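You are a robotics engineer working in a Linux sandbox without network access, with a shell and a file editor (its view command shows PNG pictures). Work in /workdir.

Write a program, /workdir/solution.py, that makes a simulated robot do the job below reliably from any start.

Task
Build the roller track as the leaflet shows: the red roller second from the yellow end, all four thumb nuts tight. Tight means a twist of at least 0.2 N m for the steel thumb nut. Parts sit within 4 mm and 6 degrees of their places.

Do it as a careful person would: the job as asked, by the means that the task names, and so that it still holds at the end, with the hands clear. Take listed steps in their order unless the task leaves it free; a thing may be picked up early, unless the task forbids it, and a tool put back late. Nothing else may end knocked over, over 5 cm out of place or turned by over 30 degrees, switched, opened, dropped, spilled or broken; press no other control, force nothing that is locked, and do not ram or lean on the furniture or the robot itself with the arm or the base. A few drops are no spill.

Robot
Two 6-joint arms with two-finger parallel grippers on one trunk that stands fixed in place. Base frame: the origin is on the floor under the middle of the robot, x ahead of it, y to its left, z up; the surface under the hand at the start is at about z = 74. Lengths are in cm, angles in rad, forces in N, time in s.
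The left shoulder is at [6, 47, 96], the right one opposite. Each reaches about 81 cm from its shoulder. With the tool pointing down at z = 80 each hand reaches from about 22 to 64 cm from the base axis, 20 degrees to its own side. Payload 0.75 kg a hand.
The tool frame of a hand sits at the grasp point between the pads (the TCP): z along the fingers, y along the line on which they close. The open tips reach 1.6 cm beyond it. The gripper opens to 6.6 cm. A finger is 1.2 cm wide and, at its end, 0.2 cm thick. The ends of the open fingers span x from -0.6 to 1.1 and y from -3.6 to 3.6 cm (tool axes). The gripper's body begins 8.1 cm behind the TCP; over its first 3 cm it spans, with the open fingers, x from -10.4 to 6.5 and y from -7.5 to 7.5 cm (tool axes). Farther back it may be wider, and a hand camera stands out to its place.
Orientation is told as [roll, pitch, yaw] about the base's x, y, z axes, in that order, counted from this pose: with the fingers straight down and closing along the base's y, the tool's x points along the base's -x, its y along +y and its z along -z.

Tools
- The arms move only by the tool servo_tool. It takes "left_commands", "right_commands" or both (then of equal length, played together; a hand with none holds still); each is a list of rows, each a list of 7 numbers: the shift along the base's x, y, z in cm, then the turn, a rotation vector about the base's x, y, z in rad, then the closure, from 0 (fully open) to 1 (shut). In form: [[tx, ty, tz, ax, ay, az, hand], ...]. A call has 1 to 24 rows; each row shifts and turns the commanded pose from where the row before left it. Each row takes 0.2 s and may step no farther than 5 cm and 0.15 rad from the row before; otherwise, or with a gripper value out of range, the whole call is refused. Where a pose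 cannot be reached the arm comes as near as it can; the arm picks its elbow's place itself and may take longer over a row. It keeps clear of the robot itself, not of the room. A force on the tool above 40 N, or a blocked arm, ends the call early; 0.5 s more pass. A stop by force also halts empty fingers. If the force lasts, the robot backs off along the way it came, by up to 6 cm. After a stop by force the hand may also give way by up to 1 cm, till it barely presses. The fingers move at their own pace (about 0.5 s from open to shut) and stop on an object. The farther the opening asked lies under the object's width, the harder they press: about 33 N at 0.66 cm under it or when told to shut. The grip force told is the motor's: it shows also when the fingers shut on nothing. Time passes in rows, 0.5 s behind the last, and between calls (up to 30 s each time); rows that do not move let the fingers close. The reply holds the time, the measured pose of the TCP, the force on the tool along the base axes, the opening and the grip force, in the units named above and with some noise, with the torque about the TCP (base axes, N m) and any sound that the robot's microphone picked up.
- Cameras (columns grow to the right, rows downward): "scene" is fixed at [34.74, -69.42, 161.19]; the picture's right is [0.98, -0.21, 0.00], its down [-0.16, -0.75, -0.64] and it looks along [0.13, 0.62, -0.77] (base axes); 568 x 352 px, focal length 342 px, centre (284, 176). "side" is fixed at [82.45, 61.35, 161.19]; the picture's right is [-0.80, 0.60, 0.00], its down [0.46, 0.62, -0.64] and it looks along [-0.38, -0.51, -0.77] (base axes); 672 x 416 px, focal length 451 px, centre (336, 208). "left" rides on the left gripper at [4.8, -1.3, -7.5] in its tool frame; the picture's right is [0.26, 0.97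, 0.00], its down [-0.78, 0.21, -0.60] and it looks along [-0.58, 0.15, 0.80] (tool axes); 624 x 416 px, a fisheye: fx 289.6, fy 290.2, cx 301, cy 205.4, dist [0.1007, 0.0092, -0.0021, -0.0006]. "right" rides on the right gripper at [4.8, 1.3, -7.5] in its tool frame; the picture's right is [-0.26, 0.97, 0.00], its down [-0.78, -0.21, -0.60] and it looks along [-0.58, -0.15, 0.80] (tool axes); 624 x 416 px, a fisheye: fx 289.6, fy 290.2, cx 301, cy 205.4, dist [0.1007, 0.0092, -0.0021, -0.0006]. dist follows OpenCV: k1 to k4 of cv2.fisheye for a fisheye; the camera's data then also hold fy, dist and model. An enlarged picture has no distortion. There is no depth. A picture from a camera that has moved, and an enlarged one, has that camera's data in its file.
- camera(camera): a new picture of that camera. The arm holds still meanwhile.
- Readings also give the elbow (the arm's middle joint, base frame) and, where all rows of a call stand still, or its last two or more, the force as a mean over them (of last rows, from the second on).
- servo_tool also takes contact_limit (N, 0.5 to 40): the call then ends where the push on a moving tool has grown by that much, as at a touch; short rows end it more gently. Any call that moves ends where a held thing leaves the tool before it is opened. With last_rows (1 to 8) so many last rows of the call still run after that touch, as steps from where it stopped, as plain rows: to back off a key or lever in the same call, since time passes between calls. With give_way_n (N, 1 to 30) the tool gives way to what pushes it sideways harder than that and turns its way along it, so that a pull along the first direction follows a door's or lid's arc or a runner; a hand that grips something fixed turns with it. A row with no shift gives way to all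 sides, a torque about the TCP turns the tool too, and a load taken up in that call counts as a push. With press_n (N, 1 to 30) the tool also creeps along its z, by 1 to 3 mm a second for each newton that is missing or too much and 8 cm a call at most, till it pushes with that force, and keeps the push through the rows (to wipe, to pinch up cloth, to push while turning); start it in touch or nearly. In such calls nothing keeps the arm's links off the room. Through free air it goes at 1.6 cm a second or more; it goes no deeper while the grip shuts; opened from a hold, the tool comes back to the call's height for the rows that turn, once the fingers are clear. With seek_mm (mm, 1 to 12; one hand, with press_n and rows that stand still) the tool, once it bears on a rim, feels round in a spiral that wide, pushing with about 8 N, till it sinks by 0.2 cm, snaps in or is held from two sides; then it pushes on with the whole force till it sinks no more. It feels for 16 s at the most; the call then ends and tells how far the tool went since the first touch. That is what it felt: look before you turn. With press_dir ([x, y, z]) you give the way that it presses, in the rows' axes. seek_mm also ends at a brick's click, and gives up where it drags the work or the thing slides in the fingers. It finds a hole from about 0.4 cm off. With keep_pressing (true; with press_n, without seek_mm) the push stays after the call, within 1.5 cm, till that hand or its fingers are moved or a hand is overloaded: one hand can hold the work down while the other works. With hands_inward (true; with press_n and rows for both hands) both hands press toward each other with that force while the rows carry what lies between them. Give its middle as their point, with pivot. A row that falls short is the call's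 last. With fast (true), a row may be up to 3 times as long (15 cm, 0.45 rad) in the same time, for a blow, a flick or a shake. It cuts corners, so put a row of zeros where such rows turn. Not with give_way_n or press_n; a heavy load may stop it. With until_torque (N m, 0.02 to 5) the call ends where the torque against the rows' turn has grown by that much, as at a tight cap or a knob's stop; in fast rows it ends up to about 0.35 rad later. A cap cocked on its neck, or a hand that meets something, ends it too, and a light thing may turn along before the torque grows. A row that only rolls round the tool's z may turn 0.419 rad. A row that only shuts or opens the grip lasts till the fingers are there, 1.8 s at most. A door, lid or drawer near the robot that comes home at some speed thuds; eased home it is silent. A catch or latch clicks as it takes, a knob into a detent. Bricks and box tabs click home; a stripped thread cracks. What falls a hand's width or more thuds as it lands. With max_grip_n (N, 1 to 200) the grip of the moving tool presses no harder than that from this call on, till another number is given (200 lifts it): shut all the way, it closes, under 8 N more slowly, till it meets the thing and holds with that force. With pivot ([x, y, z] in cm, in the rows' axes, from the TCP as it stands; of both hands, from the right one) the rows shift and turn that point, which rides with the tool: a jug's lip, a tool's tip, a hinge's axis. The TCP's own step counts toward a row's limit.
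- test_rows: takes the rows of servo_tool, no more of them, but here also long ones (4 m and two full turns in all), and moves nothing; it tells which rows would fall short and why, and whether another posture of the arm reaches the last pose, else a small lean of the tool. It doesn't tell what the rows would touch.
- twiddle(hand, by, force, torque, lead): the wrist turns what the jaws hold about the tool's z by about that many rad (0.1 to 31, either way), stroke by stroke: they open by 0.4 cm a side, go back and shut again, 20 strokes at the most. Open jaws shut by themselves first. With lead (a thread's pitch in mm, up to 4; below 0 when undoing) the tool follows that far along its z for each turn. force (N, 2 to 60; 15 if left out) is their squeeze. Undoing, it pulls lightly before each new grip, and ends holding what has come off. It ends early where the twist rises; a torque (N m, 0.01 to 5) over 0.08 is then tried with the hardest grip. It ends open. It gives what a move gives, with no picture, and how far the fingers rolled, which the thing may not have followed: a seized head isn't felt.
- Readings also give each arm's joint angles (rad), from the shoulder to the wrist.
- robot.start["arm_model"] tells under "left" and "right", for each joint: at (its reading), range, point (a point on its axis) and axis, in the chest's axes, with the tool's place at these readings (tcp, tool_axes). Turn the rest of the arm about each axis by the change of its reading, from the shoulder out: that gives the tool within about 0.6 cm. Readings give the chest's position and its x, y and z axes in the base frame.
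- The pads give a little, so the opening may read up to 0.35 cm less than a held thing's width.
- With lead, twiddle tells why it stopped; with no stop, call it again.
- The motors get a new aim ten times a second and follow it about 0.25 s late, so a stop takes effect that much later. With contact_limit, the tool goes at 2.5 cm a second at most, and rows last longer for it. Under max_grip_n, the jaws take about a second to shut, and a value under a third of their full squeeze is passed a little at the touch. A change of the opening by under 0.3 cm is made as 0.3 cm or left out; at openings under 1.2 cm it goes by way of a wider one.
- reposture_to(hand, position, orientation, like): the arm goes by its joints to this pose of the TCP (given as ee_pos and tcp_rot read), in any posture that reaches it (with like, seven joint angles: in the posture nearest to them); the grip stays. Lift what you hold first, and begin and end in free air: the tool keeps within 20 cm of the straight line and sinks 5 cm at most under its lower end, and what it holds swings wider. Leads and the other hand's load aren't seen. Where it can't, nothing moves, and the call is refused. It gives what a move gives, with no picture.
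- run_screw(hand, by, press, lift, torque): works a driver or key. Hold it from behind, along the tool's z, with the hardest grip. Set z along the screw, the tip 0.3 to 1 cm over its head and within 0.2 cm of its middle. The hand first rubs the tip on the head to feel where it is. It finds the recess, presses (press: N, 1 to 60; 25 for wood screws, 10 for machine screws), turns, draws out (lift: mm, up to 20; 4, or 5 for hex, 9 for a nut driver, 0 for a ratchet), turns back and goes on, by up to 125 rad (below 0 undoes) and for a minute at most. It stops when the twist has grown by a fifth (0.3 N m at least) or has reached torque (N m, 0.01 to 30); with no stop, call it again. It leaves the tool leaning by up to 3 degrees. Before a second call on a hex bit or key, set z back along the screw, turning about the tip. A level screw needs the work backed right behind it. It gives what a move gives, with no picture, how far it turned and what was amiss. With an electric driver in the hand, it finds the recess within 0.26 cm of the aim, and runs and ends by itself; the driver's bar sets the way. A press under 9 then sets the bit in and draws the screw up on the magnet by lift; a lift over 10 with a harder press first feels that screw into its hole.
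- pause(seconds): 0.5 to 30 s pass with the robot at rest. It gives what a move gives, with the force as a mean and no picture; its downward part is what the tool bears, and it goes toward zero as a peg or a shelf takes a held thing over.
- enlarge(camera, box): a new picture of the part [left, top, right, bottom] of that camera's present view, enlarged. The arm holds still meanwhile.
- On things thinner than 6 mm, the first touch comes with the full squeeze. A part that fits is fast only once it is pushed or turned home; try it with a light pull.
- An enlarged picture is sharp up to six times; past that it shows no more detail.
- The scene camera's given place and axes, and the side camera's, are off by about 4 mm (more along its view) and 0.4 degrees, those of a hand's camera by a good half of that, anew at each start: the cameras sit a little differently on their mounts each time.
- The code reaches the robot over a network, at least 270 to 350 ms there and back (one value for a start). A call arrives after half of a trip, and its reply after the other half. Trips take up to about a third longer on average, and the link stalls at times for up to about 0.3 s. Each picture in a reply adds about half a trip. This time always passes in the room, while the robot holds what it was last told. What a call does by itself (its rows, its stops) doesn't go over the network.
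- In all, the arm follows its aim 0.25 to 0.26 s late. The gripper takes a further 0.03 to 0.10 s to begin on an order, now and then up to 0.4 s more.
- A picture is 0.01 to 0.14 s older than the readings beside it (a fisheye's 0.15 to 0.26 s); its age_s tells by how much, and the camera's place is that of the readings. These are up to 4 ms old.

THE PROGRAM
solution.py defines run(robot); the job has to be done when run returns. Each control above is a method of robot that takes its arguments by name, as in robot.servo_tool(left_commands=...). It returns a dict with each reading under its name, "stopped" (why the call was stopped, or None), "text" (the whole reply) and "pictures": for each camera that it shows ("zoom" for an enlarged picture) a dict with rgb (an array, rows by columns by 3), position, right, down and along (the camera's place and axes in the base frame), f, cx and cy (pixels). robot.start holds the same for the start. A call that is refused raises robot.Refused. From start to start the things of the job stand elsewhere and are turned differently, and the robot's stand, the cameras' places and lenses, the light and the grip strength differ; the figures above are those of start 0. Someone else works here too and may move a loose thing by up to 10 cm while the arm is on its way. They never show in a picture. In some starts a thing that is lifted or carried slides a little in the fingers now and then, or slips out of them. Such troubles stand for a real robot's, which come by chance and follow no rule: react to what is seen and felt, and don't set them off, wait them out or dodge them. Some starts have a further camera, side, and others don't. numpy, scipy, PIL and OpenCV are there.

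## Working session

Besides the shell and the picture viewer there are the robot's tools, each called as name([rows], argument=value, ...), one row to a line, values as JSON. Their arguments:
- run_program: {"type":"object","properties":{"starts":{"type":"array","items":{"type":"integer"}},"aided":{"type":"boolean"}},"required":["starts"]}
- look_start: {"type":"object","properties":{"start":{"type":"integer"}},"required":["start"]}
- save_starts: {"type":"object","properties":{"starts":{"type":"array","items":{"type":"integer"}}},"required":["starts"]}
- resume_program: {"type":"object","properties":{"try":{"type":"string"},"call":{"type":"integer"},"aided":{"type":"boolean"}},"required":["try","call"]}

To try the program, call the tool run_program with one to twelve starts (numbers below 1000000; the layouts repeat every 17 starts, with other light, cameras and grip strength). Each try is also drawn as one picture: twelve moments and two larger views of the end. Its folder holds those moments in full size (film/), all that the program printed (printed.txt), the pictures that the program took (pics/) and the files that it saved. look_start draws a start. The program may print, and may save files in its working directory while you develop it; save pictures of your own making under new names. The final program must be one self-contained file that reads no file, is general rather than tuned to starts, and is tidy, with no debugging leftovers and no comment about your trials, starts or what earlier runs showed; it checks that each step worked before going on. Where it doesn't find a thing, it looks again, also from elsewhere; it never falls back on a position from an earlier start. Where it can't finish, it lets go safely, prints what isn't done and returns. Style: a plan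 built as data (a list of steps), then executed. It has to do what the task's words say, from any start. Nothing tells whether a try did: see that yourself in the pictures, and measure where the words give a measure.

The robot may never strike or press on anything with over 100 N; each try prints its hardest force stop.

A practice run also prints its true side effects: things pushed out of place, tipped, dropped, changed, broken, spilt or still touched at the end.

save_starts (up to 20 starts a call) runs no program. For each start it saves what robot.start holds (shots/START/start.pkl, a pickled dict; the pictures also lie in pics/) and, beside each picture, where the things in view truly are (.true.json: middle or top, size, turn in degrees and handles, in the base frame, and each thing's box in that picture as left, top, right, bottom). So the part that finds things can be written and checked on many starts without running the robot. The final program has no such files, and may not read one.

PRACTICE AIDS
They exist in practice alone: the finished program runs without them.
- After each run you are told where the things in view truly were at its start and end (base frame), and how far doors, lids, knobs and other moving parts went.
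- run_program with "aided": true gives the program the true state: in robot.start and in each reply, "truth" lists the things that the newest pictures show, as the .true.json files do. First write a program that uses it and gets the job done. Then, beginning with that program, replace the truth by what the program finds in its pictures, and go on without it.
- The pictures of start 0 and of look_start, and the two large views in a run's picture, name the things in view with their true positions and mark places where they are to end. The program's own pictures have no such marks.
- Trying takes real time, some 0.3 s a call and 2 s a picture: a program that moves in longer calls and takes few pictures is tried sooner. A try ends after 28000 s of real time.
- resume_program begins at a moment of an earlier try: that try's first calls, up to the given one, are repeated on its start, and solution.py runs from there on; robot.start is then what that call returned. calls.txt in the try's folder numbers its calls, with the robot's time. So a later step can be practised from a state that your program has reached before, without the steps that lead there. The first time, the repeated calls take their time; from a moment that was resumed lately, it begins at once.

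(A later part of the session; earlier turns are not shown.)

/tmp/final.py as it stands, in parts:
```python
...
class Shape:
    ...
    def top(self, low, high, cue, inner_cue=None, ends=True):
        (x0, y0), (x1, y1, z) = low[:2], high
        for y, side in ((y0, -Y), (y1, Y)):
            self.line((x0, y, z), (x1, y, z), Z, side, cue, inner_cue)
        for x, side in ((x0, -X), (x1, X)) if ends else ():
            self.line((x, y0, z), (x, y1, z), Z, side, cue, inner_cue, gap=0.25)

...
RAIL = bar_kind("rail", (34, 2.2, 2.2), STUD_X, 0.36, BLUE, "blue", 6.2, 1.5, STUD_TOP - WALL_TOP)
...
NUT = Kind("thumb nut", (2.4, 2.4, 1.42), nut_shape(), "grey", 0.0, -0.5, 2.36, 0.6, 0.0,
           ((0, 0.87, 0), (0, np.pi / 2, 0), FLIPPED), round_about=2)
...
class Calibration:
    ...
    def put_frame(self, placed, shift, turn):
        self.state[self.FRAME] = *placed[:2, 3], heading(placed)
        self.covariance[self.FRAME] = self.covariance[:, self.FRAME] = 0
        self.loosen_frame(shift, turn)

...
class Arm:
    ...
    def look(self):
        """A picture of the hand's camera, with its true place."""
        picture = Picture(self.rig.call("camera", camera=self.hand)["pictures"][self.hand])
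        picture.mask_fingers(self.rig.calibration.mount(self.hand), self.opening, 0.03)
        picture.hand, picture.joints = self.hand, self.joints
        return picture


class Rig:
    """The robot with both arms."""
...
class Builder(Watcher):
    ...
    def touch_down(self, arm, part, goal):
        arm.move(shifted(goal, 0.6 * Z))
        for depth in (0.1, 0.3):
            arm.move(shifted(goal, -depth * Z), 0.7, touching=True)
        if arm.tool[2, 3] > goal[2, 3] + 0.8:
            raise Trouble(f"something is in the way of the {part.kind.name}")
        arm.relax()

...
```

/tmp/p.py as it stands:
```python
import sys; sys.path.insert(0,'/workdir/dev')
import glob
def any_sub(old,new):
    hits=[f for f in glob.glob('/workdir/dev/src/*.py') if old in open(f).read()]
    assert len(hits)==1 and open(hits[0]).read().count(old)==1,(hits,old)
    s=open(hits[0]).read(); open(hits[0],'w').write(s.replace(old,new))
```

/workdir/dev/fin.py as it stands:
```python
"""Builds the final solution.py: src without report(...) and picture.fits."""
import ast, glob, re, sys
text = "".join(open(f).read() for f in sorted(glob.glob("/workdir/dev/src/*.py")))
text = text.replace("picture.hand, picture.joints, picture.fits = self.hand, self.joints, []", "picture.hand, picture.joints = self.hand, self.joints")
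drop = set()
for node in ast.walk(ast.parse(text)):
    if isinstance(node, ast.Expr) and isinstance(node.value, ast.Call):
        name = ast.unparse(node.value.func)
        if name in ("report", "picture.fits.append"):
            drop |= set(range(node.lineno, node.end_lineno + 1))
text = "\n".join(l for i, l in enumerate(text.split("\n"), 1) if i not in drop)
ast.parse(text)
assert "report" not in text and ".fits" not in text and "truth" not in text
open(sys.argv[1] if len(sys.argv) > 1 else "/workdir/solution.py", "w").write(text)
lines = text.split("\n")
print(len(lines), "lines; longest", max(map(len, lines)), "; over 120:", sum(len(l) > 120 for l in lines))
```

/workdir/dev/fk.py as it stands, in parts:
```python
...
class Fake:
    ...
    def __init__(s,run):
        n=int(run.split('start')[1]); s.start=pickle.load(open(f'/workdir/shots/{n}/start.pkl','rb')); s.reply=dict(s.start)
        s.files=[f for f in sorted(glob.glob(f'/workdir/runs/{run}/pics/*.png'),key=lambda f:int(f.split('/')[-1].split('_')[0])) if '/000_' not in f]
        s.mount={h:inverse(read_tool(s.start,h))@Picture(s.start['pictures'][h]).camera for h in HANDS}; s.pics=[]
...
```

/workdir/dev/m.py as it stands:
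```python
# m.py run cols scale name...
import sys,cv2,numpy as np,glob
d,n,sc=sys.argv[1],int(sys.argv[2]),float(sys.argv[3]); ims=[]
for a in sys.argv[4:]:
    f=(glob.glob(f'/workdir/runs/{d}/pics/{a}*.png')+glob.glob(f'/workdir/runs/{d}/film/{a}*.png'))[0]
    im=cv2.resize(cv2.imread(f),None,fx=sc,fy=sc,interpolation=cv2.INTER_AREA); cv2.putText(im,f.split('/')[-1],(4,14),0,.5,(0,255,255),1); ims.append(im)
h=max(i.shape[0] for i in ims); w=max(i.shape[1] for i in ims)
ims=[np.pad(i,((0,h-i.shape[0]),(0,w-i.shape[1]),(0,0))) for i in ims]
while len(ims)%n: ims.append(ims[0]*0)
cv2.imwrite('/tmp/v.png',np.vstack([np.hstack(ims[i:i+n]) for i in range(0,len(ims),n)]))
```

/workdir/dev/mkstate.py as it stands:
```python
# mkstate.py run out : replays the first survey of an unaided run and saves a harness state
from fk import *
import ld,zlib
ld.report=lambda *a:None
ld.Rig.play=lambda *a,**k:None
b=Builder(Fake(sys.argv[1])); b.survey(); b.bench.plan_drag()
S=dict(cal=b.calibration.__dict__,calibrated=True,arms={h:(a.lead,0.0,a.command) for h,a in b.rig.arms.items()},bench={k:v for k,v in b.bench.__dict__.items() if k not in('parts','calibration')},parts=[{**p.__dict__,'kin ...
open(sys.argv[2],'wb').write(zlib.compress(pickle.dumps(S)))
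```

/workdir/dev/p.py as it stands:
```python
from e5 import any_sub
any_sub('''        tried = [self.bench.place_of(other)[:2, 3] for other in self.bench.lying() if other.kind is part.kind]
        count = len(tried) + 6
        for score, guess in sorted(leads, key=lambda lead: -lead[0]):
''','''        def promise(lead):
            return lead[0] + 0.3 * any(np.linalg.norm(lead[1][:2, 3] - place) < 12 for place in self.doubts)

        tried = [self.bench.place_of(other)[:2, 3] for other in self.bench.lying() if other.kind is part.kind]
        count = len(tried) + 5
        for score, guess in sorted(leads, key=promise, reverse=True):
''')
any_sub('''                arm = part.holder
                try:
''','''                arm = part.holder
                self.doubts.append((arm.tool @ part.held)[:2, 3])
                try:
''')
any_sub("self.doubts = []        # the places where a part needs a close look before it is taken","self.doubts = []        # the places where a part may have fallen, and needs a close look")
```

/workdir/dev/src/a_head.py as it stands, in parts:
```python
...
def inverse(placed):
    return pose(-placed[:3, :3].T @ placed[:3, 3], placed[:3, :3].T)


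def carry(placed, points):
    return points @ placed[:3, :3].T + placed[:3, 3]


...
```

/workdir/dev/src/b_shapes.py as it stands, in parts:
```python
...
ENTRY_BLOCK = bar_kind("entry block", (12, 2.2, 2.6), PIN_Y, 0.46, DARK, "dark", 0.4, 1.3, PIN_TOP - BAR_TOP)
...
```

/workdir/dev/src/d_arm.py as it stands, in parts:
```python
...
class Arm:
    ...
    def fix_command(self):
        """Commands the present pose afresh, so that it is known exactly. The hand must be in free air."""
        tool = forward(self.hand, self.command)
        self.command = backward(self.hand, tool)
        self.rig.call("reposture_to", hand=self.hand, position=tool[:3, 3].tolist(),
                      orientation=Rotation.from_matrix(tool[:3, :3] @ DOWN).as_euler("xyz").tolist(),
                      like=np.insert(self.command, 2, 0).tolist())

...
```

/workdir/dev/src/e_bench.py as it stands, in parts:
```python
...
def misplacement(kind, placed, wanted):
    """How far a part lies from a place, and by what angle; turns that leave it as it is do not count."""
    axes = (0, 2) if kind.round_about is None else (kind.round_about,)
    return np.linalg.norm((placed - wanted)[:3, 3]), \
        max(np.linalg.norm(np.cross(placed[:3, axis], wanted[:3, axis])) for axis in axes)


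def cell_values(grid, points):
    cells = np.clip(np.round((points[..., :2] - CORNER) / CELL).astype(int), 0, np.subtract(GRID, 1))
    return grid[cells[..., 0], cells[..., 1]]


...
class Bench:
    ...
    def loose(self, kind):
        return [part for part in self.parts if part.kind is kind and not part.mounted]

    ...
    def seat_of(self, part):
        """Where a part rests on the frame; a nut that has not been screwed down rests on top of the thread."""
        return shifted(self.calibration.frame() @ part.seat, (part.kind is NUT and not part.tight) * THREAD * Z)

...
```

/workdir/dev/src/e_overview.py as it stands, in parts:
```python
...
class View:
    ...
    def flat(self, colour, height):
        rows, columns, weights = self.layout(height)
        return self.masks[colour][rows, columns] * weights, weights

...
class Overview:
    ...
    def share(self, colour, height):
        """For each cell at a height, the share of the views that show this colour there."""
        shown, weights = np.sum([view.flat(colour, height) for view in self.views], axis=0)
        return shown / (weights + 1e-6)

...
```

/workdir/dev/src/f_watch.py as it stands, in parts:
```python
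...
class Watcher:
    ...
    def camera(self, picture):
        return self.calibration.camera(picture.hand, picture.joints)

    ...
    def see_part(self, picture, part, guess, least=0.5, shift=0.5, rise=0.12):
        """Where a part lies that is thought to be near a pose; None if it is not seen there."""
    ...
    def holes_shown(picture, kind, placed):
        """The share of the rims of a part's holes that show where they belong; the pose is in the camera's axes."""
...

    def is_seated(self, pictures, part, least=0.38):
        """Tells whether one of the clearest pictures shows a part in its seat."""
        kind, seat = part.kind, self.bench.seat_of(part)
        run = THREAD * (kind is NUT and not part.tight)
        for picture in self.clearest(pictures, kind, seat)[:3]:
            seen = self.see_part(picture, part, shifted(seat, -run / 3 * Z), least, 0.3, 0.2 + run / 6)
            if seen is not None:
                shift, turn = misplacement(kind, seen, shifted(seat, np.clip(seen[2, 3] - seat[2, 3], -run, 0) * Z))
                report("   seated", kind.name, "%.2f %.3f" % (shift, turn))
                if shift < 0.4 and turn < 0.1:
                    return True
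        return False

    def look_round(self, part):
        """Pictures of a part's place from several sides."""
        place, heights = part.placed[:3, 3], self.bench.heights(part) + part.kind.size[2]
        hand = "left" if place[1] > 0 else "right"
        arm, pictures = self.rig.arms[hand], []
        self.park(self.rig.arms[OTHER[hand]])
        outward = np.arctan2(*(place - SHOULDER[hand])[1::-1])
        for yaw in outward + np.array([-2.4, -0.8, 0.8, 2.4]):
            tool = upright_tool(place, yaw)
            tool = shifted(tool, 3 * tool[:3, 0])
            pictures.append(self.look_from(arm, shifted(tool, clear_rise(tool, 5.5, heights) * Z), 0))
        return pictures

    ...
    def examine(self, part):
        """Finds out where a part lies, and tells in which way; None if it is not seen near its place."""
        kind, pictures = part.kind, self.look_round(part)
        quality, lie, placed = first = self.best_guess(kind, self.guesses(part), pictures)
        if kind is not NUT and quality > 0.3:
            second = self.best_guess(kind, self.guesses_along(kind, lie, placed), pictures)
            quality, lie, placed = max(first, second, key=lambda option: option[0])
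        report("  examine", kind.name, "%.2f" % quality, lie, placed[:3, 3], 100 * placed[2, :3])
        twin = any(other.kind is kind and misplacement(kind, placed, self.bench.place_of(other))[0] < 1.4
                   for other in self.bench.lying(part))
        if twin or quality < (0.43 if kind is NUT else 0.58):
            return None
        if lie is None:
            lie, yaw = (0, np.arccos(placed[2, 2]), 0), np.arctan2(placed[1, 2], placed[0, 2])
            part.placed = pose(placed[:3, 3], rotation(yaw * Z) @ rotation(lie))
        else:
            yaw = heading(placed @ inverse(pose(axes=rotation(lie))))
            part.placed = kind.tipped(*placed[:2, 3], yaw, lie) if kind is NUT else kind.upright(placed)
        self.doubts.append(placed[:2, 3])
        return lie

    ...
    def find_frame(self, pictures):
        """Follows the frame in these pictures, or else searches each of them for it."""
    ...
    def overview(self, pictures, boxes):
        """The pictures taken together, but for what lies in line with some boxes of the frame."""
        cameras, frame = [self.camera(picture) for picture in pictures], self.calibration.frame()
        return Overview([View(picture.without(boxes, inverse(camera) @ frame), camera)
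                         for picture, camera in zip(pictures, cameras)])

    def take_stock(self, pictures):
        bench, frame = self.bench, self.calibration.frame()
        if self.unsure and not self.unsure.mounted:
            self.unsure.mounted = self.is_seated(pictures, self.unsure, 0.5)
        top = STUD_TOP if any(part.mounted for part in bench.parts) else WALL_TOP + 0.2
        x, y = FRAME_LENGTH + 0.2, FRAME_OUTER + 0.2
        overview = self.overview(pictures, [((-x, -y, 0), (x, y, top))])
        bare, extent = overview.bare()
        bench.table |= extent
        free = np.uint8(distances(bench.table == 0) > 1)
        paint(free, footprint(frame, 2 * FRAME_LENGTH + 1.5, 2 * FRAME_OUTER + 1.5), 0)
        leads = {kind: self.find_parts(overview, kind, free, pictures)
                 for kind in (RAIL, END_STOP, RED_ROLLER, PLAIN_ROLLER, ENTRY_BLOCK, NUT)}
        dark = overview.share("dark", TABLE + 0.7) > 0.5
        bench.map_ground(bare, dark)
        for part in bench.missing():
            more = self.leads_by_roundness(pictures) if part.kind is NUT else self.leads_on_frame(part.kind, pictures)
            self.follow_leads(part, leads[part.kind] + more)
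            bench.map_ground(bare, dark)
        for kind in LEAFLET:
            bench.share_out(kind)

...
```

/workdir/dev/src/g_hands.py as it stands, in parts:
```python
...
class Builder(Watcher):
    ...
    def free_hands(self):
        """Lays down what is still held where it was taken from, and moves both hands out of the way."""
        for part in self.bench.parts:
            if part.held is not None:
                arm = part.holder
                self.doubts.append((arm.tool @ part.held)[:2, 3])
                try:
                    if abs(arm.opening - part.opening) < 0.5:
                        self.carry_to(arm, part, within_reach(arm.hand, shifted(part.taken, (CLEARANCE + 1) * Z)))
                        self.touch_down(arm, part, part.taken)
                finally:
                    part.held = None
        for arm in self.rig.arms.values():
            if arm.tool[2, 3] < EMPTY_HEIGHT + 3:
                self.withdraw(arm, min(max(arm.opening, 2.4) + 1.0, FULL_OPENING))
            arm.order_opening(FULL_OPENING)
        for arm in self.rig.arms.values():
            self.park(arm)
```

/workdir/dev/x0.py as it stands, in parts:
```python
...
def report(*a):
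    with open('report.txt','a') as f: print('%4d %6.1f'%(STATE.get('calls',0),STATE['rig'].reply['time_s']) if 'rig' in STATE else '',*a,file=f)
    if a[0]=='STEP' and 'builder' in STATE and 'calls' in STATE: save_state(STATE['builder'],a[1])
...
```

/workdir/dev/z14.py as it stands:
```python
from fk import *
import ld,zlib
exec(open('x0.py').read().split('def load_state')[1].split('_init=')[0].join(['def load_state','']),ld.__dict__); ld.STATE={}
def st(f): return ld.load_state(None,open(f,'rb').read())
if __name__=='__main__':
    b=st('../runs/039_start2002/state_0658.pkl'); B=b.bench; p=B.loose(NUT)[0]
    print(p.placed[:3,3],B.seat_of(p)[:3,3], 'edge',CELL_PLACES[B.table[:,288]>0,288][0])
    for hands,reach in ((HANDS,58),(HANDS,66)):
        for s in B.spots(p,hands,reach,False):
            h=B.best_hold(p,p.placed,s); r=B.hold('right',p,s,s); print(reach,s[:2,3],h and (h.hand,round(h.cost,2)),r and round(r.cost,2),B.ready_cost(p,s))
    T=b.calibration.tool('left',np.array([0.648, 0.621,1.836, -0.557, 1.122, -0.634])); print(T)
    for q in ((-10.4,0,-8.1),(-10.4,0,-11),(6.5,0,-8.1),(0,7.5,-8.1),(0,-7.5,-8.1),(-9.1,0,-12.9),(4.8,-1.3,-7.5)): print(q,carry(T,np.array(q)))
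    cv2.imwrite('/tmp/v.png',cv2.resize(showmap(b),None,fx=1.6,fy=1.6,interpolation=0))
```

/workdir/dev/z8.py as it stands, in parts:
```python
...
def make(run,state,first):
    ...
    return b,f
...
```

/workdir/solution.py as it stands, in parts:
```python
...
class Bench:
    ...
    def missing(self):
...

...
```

```bash
cd /workdir/dev; python m.py 045_start4017 3 0.68 584_right 586_right 589_right 591_right 593_right 595_right 616_left 623_right 644_right 691_right 730_right 735_right 738_right 747_right 752_right
```

```text
(no output)
```

View /tmp/v.png

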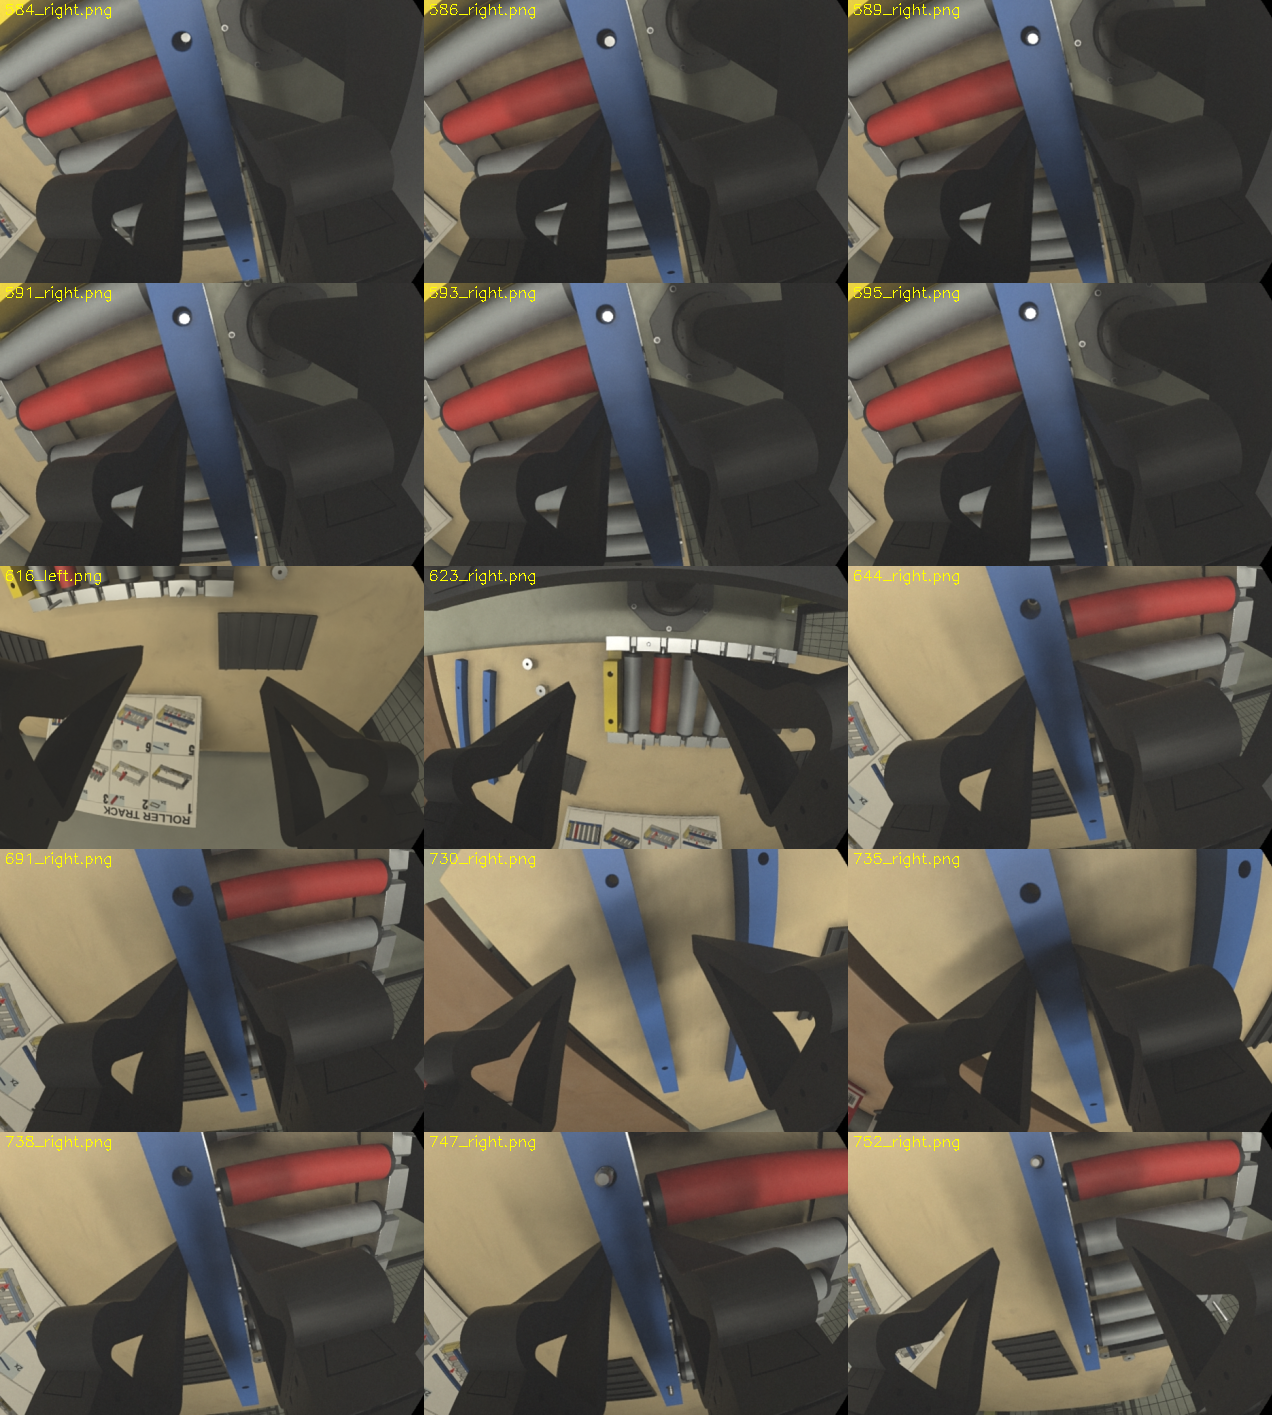

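save_starts(starts=[4017])

```text
shots/4017: start.pkl, pics/000_scene.true.json, pics/000_right.true.json, pics/000_left.true.json, pics/000_side.true.json
```

```bash
cd /workdir/dev; cp -r src old/src_final4; sed -n '/^class View/,/def frame_guess/p' src/e_overview.py | head -50; sed -n '/^class Overview/,/def bare/p' src/e_overview.py | head -40; python mkstate.py 045_start4017 old/s4017.pkl; cat > z25.py <<'E'
from z14 import *
from z8 import make
import ld
ld.Rig.play=lambda *a,**k:None
rp=ld.report
F=sorted(glob.glob('/workdir/runs/045_start4017/pics/*.png'),key=lambda f:int(f.split('/')[-1].split('_')[0]))
F=[int(f.split('/')[-1].split('_')[0]) for f in F if '/000_' not in f]
C=[int(l.split()[0]) for l in open('/workdir/runs/045_start4017/calls.txt') if 'camera' in l]
def survey_at(call):
    b,f=make('045_start4017','old/s4017.pkl',F[[c>call for c in C].index(True)])
    b.calibration.put_frame(flat(37.0,-1.3,np.radians(-91)),0.4,0.01); b.bench.lane[:]=0
    for p in b.bench.parts: p.mounted=p.kind not in(NUT,RAIL)
    P=[b.rig.arms[h].look() for h in ['left']*6+['right']*6]
    ld.report=lambda *a:None; b.find_frame(P); ld.report=rp
    return b,P
if __name__=='__main__':
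  for call in (557,980):
    b,P=survey_at(call); ov=b.overview(P,[])
    for p in b.bench.parts:
        if p.kind.round_about is None:
            seat=b.bench.seat_of(p); top=carry(seat,np.linspace(-0.4,0.4,15)[:,None]*p.kind.size[0]*X+p.kind.size[2]/2*Z)
            print(call,p.kind.name,seat[:3,3],b.is_seated(P,p,0.5),'colour %.2f'%cell_values(ov.share(p.kind.colour,top[0,2]),top).mean())
E
time python z25.py
```

```text
class View:
    """A picture, sorted by colour and laid flat over the table's cells."""

    def __init__(self, picture, camera):
        self.picture, self.camera, self.layouts = picture, camera, {}
        red, green, blue = np.moveaxis(np.log(picture.rgb + 4), -1, 0)
        tones = np.stack([blue - red, green - (red + blue) / 2], axis=-1)
        rows, columns, weights = self.layout(TABLE)
        middle = (weights > 0) & (np.abs(CELL_PLACES - (45, 0)) < (18, 52)).all(axis=-1)
        table = table_tone(tones[rows[middle], columns[middle]])
        gaps = np.stack([np.linalg.norm((tones - table - tone) * (1, 1.5), axis=-1) for tone in TONES.values()])
        self.masks = {name: (gaps.argmin(axis=0) == index) & (gaps[index] < (0.12 if name == "table" else 0.45))
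                      for index, name in enumerate(TONES)}
        brightness = green - local_mean(green, np.float32(self.masks["table"] & (picture.blind == 0)) + 1e-4)
        self.masks["light"] = self.masks["grey"] & (brightness > -0.3)
        self.masks["dark"] = self.masks["grey"] & (brightness < -0.18)

    def sight(self, places, height):
        """The pixels of places at a height, and how steeply they are seen from above: 0 where they are not."""
        points = carry(inverse(self.camera), np.dstack([places, np.full(places.shape[:2], height)]))
        pixels = self.picture.project(points)
        return pixels, self.picture.shows(pixels) * (self.camera[2, 3] - height) / np.linalg.norm(points, axis=-1)

    def layout(self, height):
        """The pixel of each cell at a height, and how well the cell is seen."""
        if height not in self.layouts:
            pixels, steepness = self.sight(CELL_PLACES, height)
            columns, rows = np.moveaxis(np.clip(pixels.round(), 0, self.picture.size - 1).astype(np.int16), -1, 0)
            self.layouts = {height: (rows, columns, np.float32(steepness ** 10))}
        return self.layouts[height]

    def edges(self, height):
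        """The edges at a height, on half cells, as complex numbers with twice their angle; and their weights."""
        pixels, steepness = self.sight(FINE_PLACES, height)
        smooth = cv2.GaussianBlur(np.log(self.picture.sample(pixels) + 12), (0, 0), 0.7)
        edges = np.mean((cv2.Sobel(smooth, -1, 0, 1) + 1j * cv2.Sobel(smooth, -1, 1, 0)) ** 2, axis=2)
        return np.array([edges / (np.abs(edges) + 0.025) * steepness ** 4, steepness ** 4])

    def flat(self, colour, height):
        rows, columns, weights = self.layout(height)
        return self.masks[colour][rows, columns] * weights, weights

    def frame_guess(self):
class Overview:
    """Several views taken together."""

    def __init__(self, views):
        self.views = views

    def share(self, colour, height):
        """For each cell at a height, the share of the views that show this colour there."""
        shown, weights = np.sum([view.flat(colour, height) for view in self.views], axis=0)
        return shown / (weights + 1e-6)

    def bare(self):
  part end stop q 0.92 n 130 [ 0.44  0.08 -0.66  0.17  0.32  1.53]
   seated end stop 0.08 0.002
557 end stop [ 36.74 -17.14  79.3 ] True colour 0.87
  part entry block q 0.68 n 134 [ 0.24  0.11  0.56  0.05  0.24 -9.8 ]
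   seated entry block 0.06 0.010
557 entry block [37.1  14.46 78.3 ] True colour 0.91
  part rail q 0.72 n 166 [-0.47 -0.36 -0.9  -0.04  1.23 -0.24]
   seated rail 0.11 0.001
557 rail [28.22 -1.24 79.9 ] True colour 0.00
  part rail q 0.61 n 264 [ 0.06 -5.38 -2.96 -2.26  0.11  1.12]
   seated rail 0.61 0.002
  part rail q 0.53 n 267 [ 1.78 -5.72 -0.48 -1.01 -2.03 -1.17]
   seated rail 0.60 0.002
  part rail q 0.38 n 138 [ -0.3   -8.22  -1.94   0.81   0.37 -30.32]
557 rail [45.62 -1.44 79.9 ] False colour 0.00
  part end stop q 0.95 n 130 [ 0.31  0.21 -1.   -0.2   1.12  0.3 ]
   seated end stop 0.11 0.001
980 end stop [ 36.75 -17.13  79.3 ] True colour 0.87
  part entry block q 0.71 n 134 [-0.36 -0.15  1.08  0.18 -0.46 -7.14]
   seated entry block 0.12 0.007
980 entry block [37.09 14.46 78.3 ] True colour 0.91
  part rail q 0.61 n 175 [-1.18 -0.16 -0.65 -0.07  0.9  -1.51]
   seated rail 0.14 0.002
980 rail [28.22 -1.24 79.9 ] True colour 0.00
  part rail q 0.83 n 279 [-0.8   0.2  -0.16  2.71  3.3  -4.01]
   seated rail 0.08 0.005
980 rail [45.62 -1.43 79.9 ] True colour 0.87
real	0m14.886s
user	0m13.998s
sys	0m0.474s
```

save_starts(starts=[4008,4013,4015,4018,4019,4009])

```text
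shots/4008: start.pkl, pics/000_scene.true.json, pics/000_right.true.json, pics/000_left.true.json, pics/000_side.true.json
shots/4013: start.pkl, pics/000_scene.true.json, pics/000_right.true.json, pics/000_left.true.json, pics/000_side.true.json
shots/4015: start.pkl, pics/000_scene.true.json, pics/000_right.true.json, pics/000_left.true.json, pics/000_side.true.json
shots/4018: start.pkl, pics/000_scene.true.json, pics/000_right.true.json, pics/000_left.true.json, pics/000_side.true.json
shots/4019: start.pkl, pics/000_scene.true.json, pics/000_right.true.json, pics/000_left.true.json, pics/000_side.true.json
shots/4009: start.pkl, pics/000_scene.true.json, pics/000_right.true.json, pics/000_left.true.json, pics/000_side.true.json
```

```bash
cd /workdir/dev; cat > /tmp/q.py <<'E'
from p import any_sub
any_sub('''    def look_round(self, part):''','''    def fills_seat(self, pictures, part):
        """Like is_seated, from afar, where the bare frame may show the edges of a bar, but not its colour."""
        kind = part.kind
        if kind.round_about is None:
            top = carry(self.bench.seat_of(part), np.linspace((-0.4, 0, 0.5), (0.4, 0, 0.5), 15) * kind.size)
            share = cell_values(self.overview(pictures, []).share(kind.colour, top[0, 2]), top).mean()
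            report("   colour", kind.name, "%.2f" % share)
            if share < 0.35:
                return False
        return self.is_seated(pictures, part, 0.5)

    def look_round(self, part):''')
any_sub('self.unsure.mounted = self.is_seated(pictures, self.unsure, 0.5)','self.unsure.mounted = self.fills_seat(pictures, self.unsure)')
any_sub('''                        self.touch_down(arm, part, part.taken)
''','''                        self.touch_down(arm, part, part.taken)
                        self.unsure = None
''')
E
cd /tmp && python q.py; cd /workdir/dev; cat > z26.py <<'E'
from z14 import *
from z8 import make
import ld,os
from multiprocessing import Pool
ld.Rig.play=lambda *a,**k:None
END={4017:(37,-1.3,-91),4008:(38.5,2.1,-90),4013:(38.7,-0.2,-90),4015:(34,-0.1,89),4018:(39.2,-0.3,-90),4019:(33.8,0.4,-89)}
def one(n):
    run=f'045_start{n}'; out=[]
    if not os.path.exists(f'old/s{n}.pkl'): os.system(f'python mkstate.py {run} old/s{n}.pkl')
    F=sorted(glob.glob(f'/workdir/runs/{run}/pics/*.png'),key=lambda f:int(f.split('/')[-1].split('_')[0]))
    F=[int(f.split('/')[-1].split('_')[0]) for f in F if '/000_' not in f]
    L=[l.split() for l in open(f'/workdir/runs/{run}/calls.txt')]; C=[int(l[0]) for l in L if l[3]=='camera']
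    S=[int(a[0]) for a,b in zip(L[1:],L) if a[3]==b[3]=='reposture_to']
    for call in [2]+[s for s in S if s>430][:2]:
        b,f=make(run,f'old/s{n}.pkl',F[[c>call for c in C].index(True)]); x,y,a=END[n]
        if call>2: b.calibration.put_frame(flat(x,y,np.radians(a)),0.4,0.01); b.bench.lane[:]=0
        for p in b.bench.parts: p.mounted=call>2 and p.kind.round_about==0
        P=[b.rig.arms[h].look() for h in ['left']*6+['right']*6]; log=[]
        ld.report=lambda *a:log.append(a[2]) if 'colour' in a[0] else None
        b.find_frame(P)
        r=[(p.kind.name[:3],int(b.is_seated(P,p,0.5)),int(b.fills_seat(P,p)),log[-1]) for p in b.bench.parts if p.kind.round_about is None]
        out.append(f'{n} call {call}: {r}')
    return '\n'.join(out)
if __name__=='__main__':
    with Pool(2) as p:
        for r in p.imap(one,END): print(r,flush=True)
E
time python z26.py
```

```text
4017 call 2: [('end', 0, 0, '0.20'), ('ent', 1, 1, '0.84'), ('rai', 0, 0, '0.00'), ('rai', 0, 0, '0.00')]
4017 call 557: [('end', 1, 1, '0.91'), ('ent', 1, 1, '0.91'), ('rai', 1, 0, '0.00'), ('rai', 0, 0, '0.00')]
4017 call 603: [('end', 1, 1, '0.90'), ('ent', 1, 1, '0.91'), ('rai', 1, 0, '0.00'), ('rai', 0, 0, '0.00')]
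multiprocessing.pool.RemoteTraceback: 
"""
Traceback (most recent call last):
  File "/workdir/dev/z26.py", line 20, in one
    b.find_frame(P)
    ~~~~~~~~~~~~^^^
  File "/workdir/dev/src/f_watch.py", line 277, in find_frame
    raise Trouble("the frame is not found")
ld.Trouble: the frame is not found
"""

The above exception was the direct cause of the following exception:

Traceback (most recent call last):
  File "/workdir/dev/z26.py", line 26, in <module>
    for r in p.imap(one,END): print(r,flush=True)
             ~~~~~~^^^^^^^^^
ld.Trouble: the frame is not found

real	0m48.841s
user	1m20.627s
sys	0m1.930s
```

```bash
cd /workdir/dev; python - <<'E'
s=open('z26.py').read()
s=s.replace("[s for s in S if s>430][:2]","[s for s in S if s>500][-2:]")
s=s.replace("        b.find_frame(P)\n","        try: b.find_frame(P)\n        except Trouble: out.append(f'{n} {call} no frame'); continue\n        Q=[]; ld.report=lambda *a:log.append(a[2]) if 'colour' in a[0] else Q.append(a[2]) if a[0]=='  part' and a[1]=='entry block' else None\n")
s=s.replace("{r}')","{r} {Q[:1]}')")
open('z26.py','w').write(s)
E
time python z26.py
```

```text
4017 call 2: [('end', 0, 0, '0.20'), ('ent', 1, 1, '0.84'), ('rai', 0, 0, '0.00'), ('rai', 0, 0, '0.00')] ['q 0.46 n 138']
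4017 1146 no frame
4017 1187 no frame
4008 call 2: [('end', 0, 0, '0.79'), ('ent', 0, 0, '0.46'), ('rai', 0, 0, '0.00'), ('rai', 0, 0, '0.00')] ['q 0.40 n 139']
4008 783 no frame
4013 call 2: [('end', 0, 0, '0.43'), ('ent', 1, 1, '0.92'), ('rai', 0, 0, '0.00'), ('rai', 0, 0, '0.00')] ['q 0.64 n 125']
4013 924 no frame
4015 call 2: [('end', 0, 0, '0.61'), ('ent', 1, 1, '0.80'), ('rai', 0, 0, '0.00'), ('rai', 0, 0, '0.00')] ['q 0.61 n 122']
4015 616 no frame
4018 call 2: [('end', 0, 0, '0.00'), ('ent', 1, 1, '0.75'), ('rai', 0, 0, '0.00'), ('rai', 0, 0, '0.00')] ['q 0.43 n 141']
4018 706 no frame
4019 call 2: [('end', 0, 0, '0.02'), ('ent', 0, 0, '0.00'), ('rai', 0, 0, '0.00'), ('rai', 0, 0, '0.00')] ['q 0.38 n 131']
4019 call 574: [('end', 1, 1, '0.87'), ('ent', 1, 1, '0.87'), ('rai', 1, 1, '1.00'), ('rai', 0, 0, '0.00')] ['q 0.75 n 134']
real	2m15.549s
user	3m45.076s
sys	0m4.396s
```

```bash
cd /workdir/dev; cat > z27.py <<'E'
from z26 import *
def one(n):
    run=f'045_start{n}'; out=[]; ld.report=lambda *a:None
    b,f=make(run,f'old/s{n}.pkl',400); x,y,a=END[n]; f.files=f.files[:125]
    b.calibration.put_frame(flat(x,y,np.radians(a)),0.15,0.01); b.bench.lane[:]=0
    for p in b.bench.parts: p.mounted=p.kind.round_about==0; p.placed=None
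    p=b.bench.loose(ENTRY_BLOCK)[0]; state=b.calibration.state.copy(),b.calibration.covariance.copy()
    while f.files:
        name=f.files[0].split('/')[-1][:-4]; pic=b.rig.arms[name.split('_')[1]].look()
        seat=b.bench.seat_of(p); v=inverse(b.camera(pic)); d=np.linalg.norm((v@seat)[:3,3])
        if d>21: continue
        Q=[]; ld.report=lambda *a:Q.append(a[2]) if a[0]=='  part' else None
        seen=b.see_part(pic,p,seat,0.38,0.3,0.2)
        if seen is not None and misplacement(p.kind,seen,seat)[0]<0.6: out.append('%s d%.0f %s h%.2f'%(name[:5],d,Q[0][2:6],b.holes_shown(pic,p.kind,v@seen)))
    return f'{n}: '+' | '.join(out)
if __name__=='__main__':
    with Pool(2) as p:
        for r in p.imap(one,END): print(r,flush=True)
E
time python z27.py; grep -n "PIN_TOP\b.*=\|BAR_TOP.*=" src/b_shapes.py | head -3
```

```text
4017: 538_l d20 0.45 h0.28 | 765_l d18 0.78 h0.78 | 767_l d18 0.75 h0.80
4008: 534_l d11 0.68 h0.97 | 539_l d14 0.60 h0.89 | 608_l d18 0.69 h0.81 | 610_l d18 0.70 h0.80 | 689_l d20 0.68 h0.78 | 691_l d14 0.53 h0.90
4013: 537_l d11 0.58 h0.72 | 542_l d15 0.51 h0.88 | 606_l d12 0.42 h0.00 | 617_l d18 0.77 h0.81 | 619_l d18 0.80 h0.84 | 717_l d20 0.76 h0.81
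4015: 462_r d14 0.39 h0.17 | 528_r d10 0.67 h1.00 | 534_r d15 0.70 h0.94 | 573_r d19 0.42 h0.81 | 719_r d18 0.71 h0.84 | 721_r d18 0.74 h0.92 | 962_r d18 0.51 h1.00
4018: 474_l d14 0.43 h0.26 | 603_l d10 0.48 h0.62 | 693_l d18 0.42 h0.00
4019: 513_l d14 0.44 h0.29 | 577_l d11 0.69 h0.69 | 582_l d16 0.67 h0.84 | 700_l d19 0.73 h0.88 | 703_l d19 0.76 h0.91 | 760_l d21 0.74 h0.81 | 770_l d19 1.00 h1.00 | 996_l d19 0.54 h0.77
106:BAR_X, BAR_TOP, PIN_Y, PIN_TOP = 15.8, 3.0, 4.0, 5.2
140:            shape.ring(np.array([x, y, PIN_TOP]), Z, 0.25, "spot", LIGHT, count=10)
real	0m13.493s
user	0m24.190s
sys	0m0.817s
```

```bash
cd /workdir/dev; cat > /tmp/q.py <<'E'
from p import any_sub
s=open('/workdir/dev/src/f_watch.py').read()
a=s.index('    def fills_seat('); b=s.index('        hand = "left" if place[1] > 0')
any_sub(s[a:b],'''    def fills_seat(self, pictures, part):
        """Like is_seated, from afar. There the bare frame may show a bar's edges, but not its colour or its holes."""
        kind, seat = part.kind, self.bench.seat_of(part)
        if kind is ENTRY_BLOCK:
            return self.is_seated(self.look_round(part, seat), part, holes=0.55)
        if kind is RAIL:
            top = carry(seat, np.linspace((-0.4, 0, 0.5), (0.4, 0, 0.5), 15) * kind.size)
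            if cell_values(self.overview(pictures, []).share(kind.colour, top[0, 2]), top).mean() < 0.35:
                return False
        return self.is_seated(pictures, part, 0.5)

    def look_round(self, part, placed):
        """Pictures from several sides of a place where a part may lie."""
        place, heights = placed[:3, 3], self.bench.heights(part) + part.kind.size[2]
''')
any_sub('self.look_round(part)\n','self.look_round(part, part.placed)\n')
any_sub('''    def is_seated(self, pictures, part, least=0.38):
        """Tells whether one of the clearest pictures shows a part in its seat."""''','''    def is_seated(self, pictures, part, least=0.38, holes=0.0):
        """Tells whether one of the clearest pictures shows a part in its seat, with this share of its holes."""''')
any_sub('''            if seen is not None:
                shift, turn = misplacement(''','''            if seen is not None and self.holes_shown(picture, kind, inverse(self.camera(picture)) @ seen) >= holes:
                shift, turn = misplacement(''')
E
cd /tmp && python q.py; cd /workdir/dev; grep -n "look_round" src/*.py; cat > z28.py <<'E'
from z25 import *
# whole take_stock with the wrongly judged rail, then every kind through is_seated, then the entry block's close look
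b,P=survey_at(557); B=b.bench; ld.report=lambda *a:None
b.unsure=min(B.loose(RAIL),key=lambda p:B.seat_of(p)[0,3]); b.take_stock(P)
print('rail mounted',b.unsure.mounted,[p.placed[:3,3] for p in B.loose(RAIL)],B.missing())
b,P=survey_at(980); B=b.bench; ld.report=lambda *a:None
for p in B.parts: p.tight=True
print([(p.kind.name[:5],b.is_seated(P,p)) for p in B.parts])
print([(p.kind.name[:5],b.fills_seat(P,p)) for p in B.parts if p.kind is not ENTRY_BLOCK])
p=[p for p in B.parts if p.kind is ENTRY_BLOCK][0]; p.mounted=False; f=b.rig.robot; R='/workdir/runs/045_start4017/pics/'
for names in (['765','767','765','767'],['538']*4):
    f.files=[R+n+'_left.png' for n in names]; print(names,b.fills_seat(P,p))
E
python z28.py; python fin.py; cp ../solution.py old/final5.py; diff old/final4.py old/final5.py
```

```text
src/f_watch.py:124:            return self.is_seated(self.look_round(part, seat), part, holes=0.55)
src/f_watch.py:131:    def look_round(self, part, placed):
src/f_watch.py:205:        kind, pictures = part.kind, self.look_round(part, part.placed)
rail mounted False [array([ 49.47, -50.99,  75.1 ]), array([ 46.42, -60.08,  75.06])] []
[('red r', True), ('plain', True), ('plain', True), ('plain', True), ('plain', True), ('plain', True), ('end s', True), ('entry', True), ('rail', True), ('rail', True), ('thumb', True), ('thumb', True), ('thumb', True), ('thumb', True)]
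[('red r', True), ('plain', True), ('plain', True), ('plain', True), ('plain', True), ('plain', True), ('end s', True), ('rail', False), ('rail', True), ('thumb', True), ('thumb', True), ('thumb', True), ('thumb', True)]
['765', '767', '765', '767'] True
['538', '538', '538', '538'] False
2339 lines; longest 120 ; over 120: 0
1579,1580c1579,1580
<     def is_seated(self, pictures, part, least=0.38):
<         """Tells whether one of the clearest pictures shows a part in its seat."""
---
>     def is_seated(self, pictures, part, least=0.38, holes=0.0):
>         """Tells whether one of the clearest pictures shows a part in its seat, with this share of its holes."""
1585c1585
<             if seen is not None:
---
>             if seen is not None and self.holes_shown(picture, kind, inverse(self.camera(picture)) @ seen) >= holes:
1591,1593c1591,1604
<     def look_round(self, part):
<         """Pictures of a part's place from several sides."""
<         place, heights = part.placed[:3, 3], self.bench.heights(part) + part.kind.size[2]
---
>     def fills_seat(self, pictures, part):
>         """Like is_seated, from afar. There the bare frame may show a bar's edges, but not its colour or its holes."""
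>         kind, seat = part.kind, self.bench.seat_of(part)
>         if kind is ENTRY_BLOCK:
>             return self.is_seated(self.look_round(part, seat), part, holes=0.55)
>         if kind is RAIL:
>             top = carry(seat, np.linspace((-0.4, 0, 0.5), (0.4, 0, 0.5), 15) * kind.size)
>             if cell_values(self.overview(pictures, []).share(kind.colour, top[0, 2]), top).mean() < 0.35:
>                 return False
>         return self.is_seated(pictures, part, 0.5)
> 
>     def look_round(self, part, placed):
>         """Pictures from several sides of a place where a part may lie."""
>         place, heights = placed[:3, 3], self.bench.heights(part) + part.kind.size[2]
1664c1675
<         kind, pictures = part.kind, self.look_round(part)
---
>         kind, pictures = part.kind, self.look_round(part, part.placed)
1835c1846
<             self.unsure.mounted = self.is_seated(pictures, self.unsure, 0.5)
---
>             self.unsure.mounted = self.fills_seat(pictures, self.unsure)
2251a2263
>                         self.unsure = None
```

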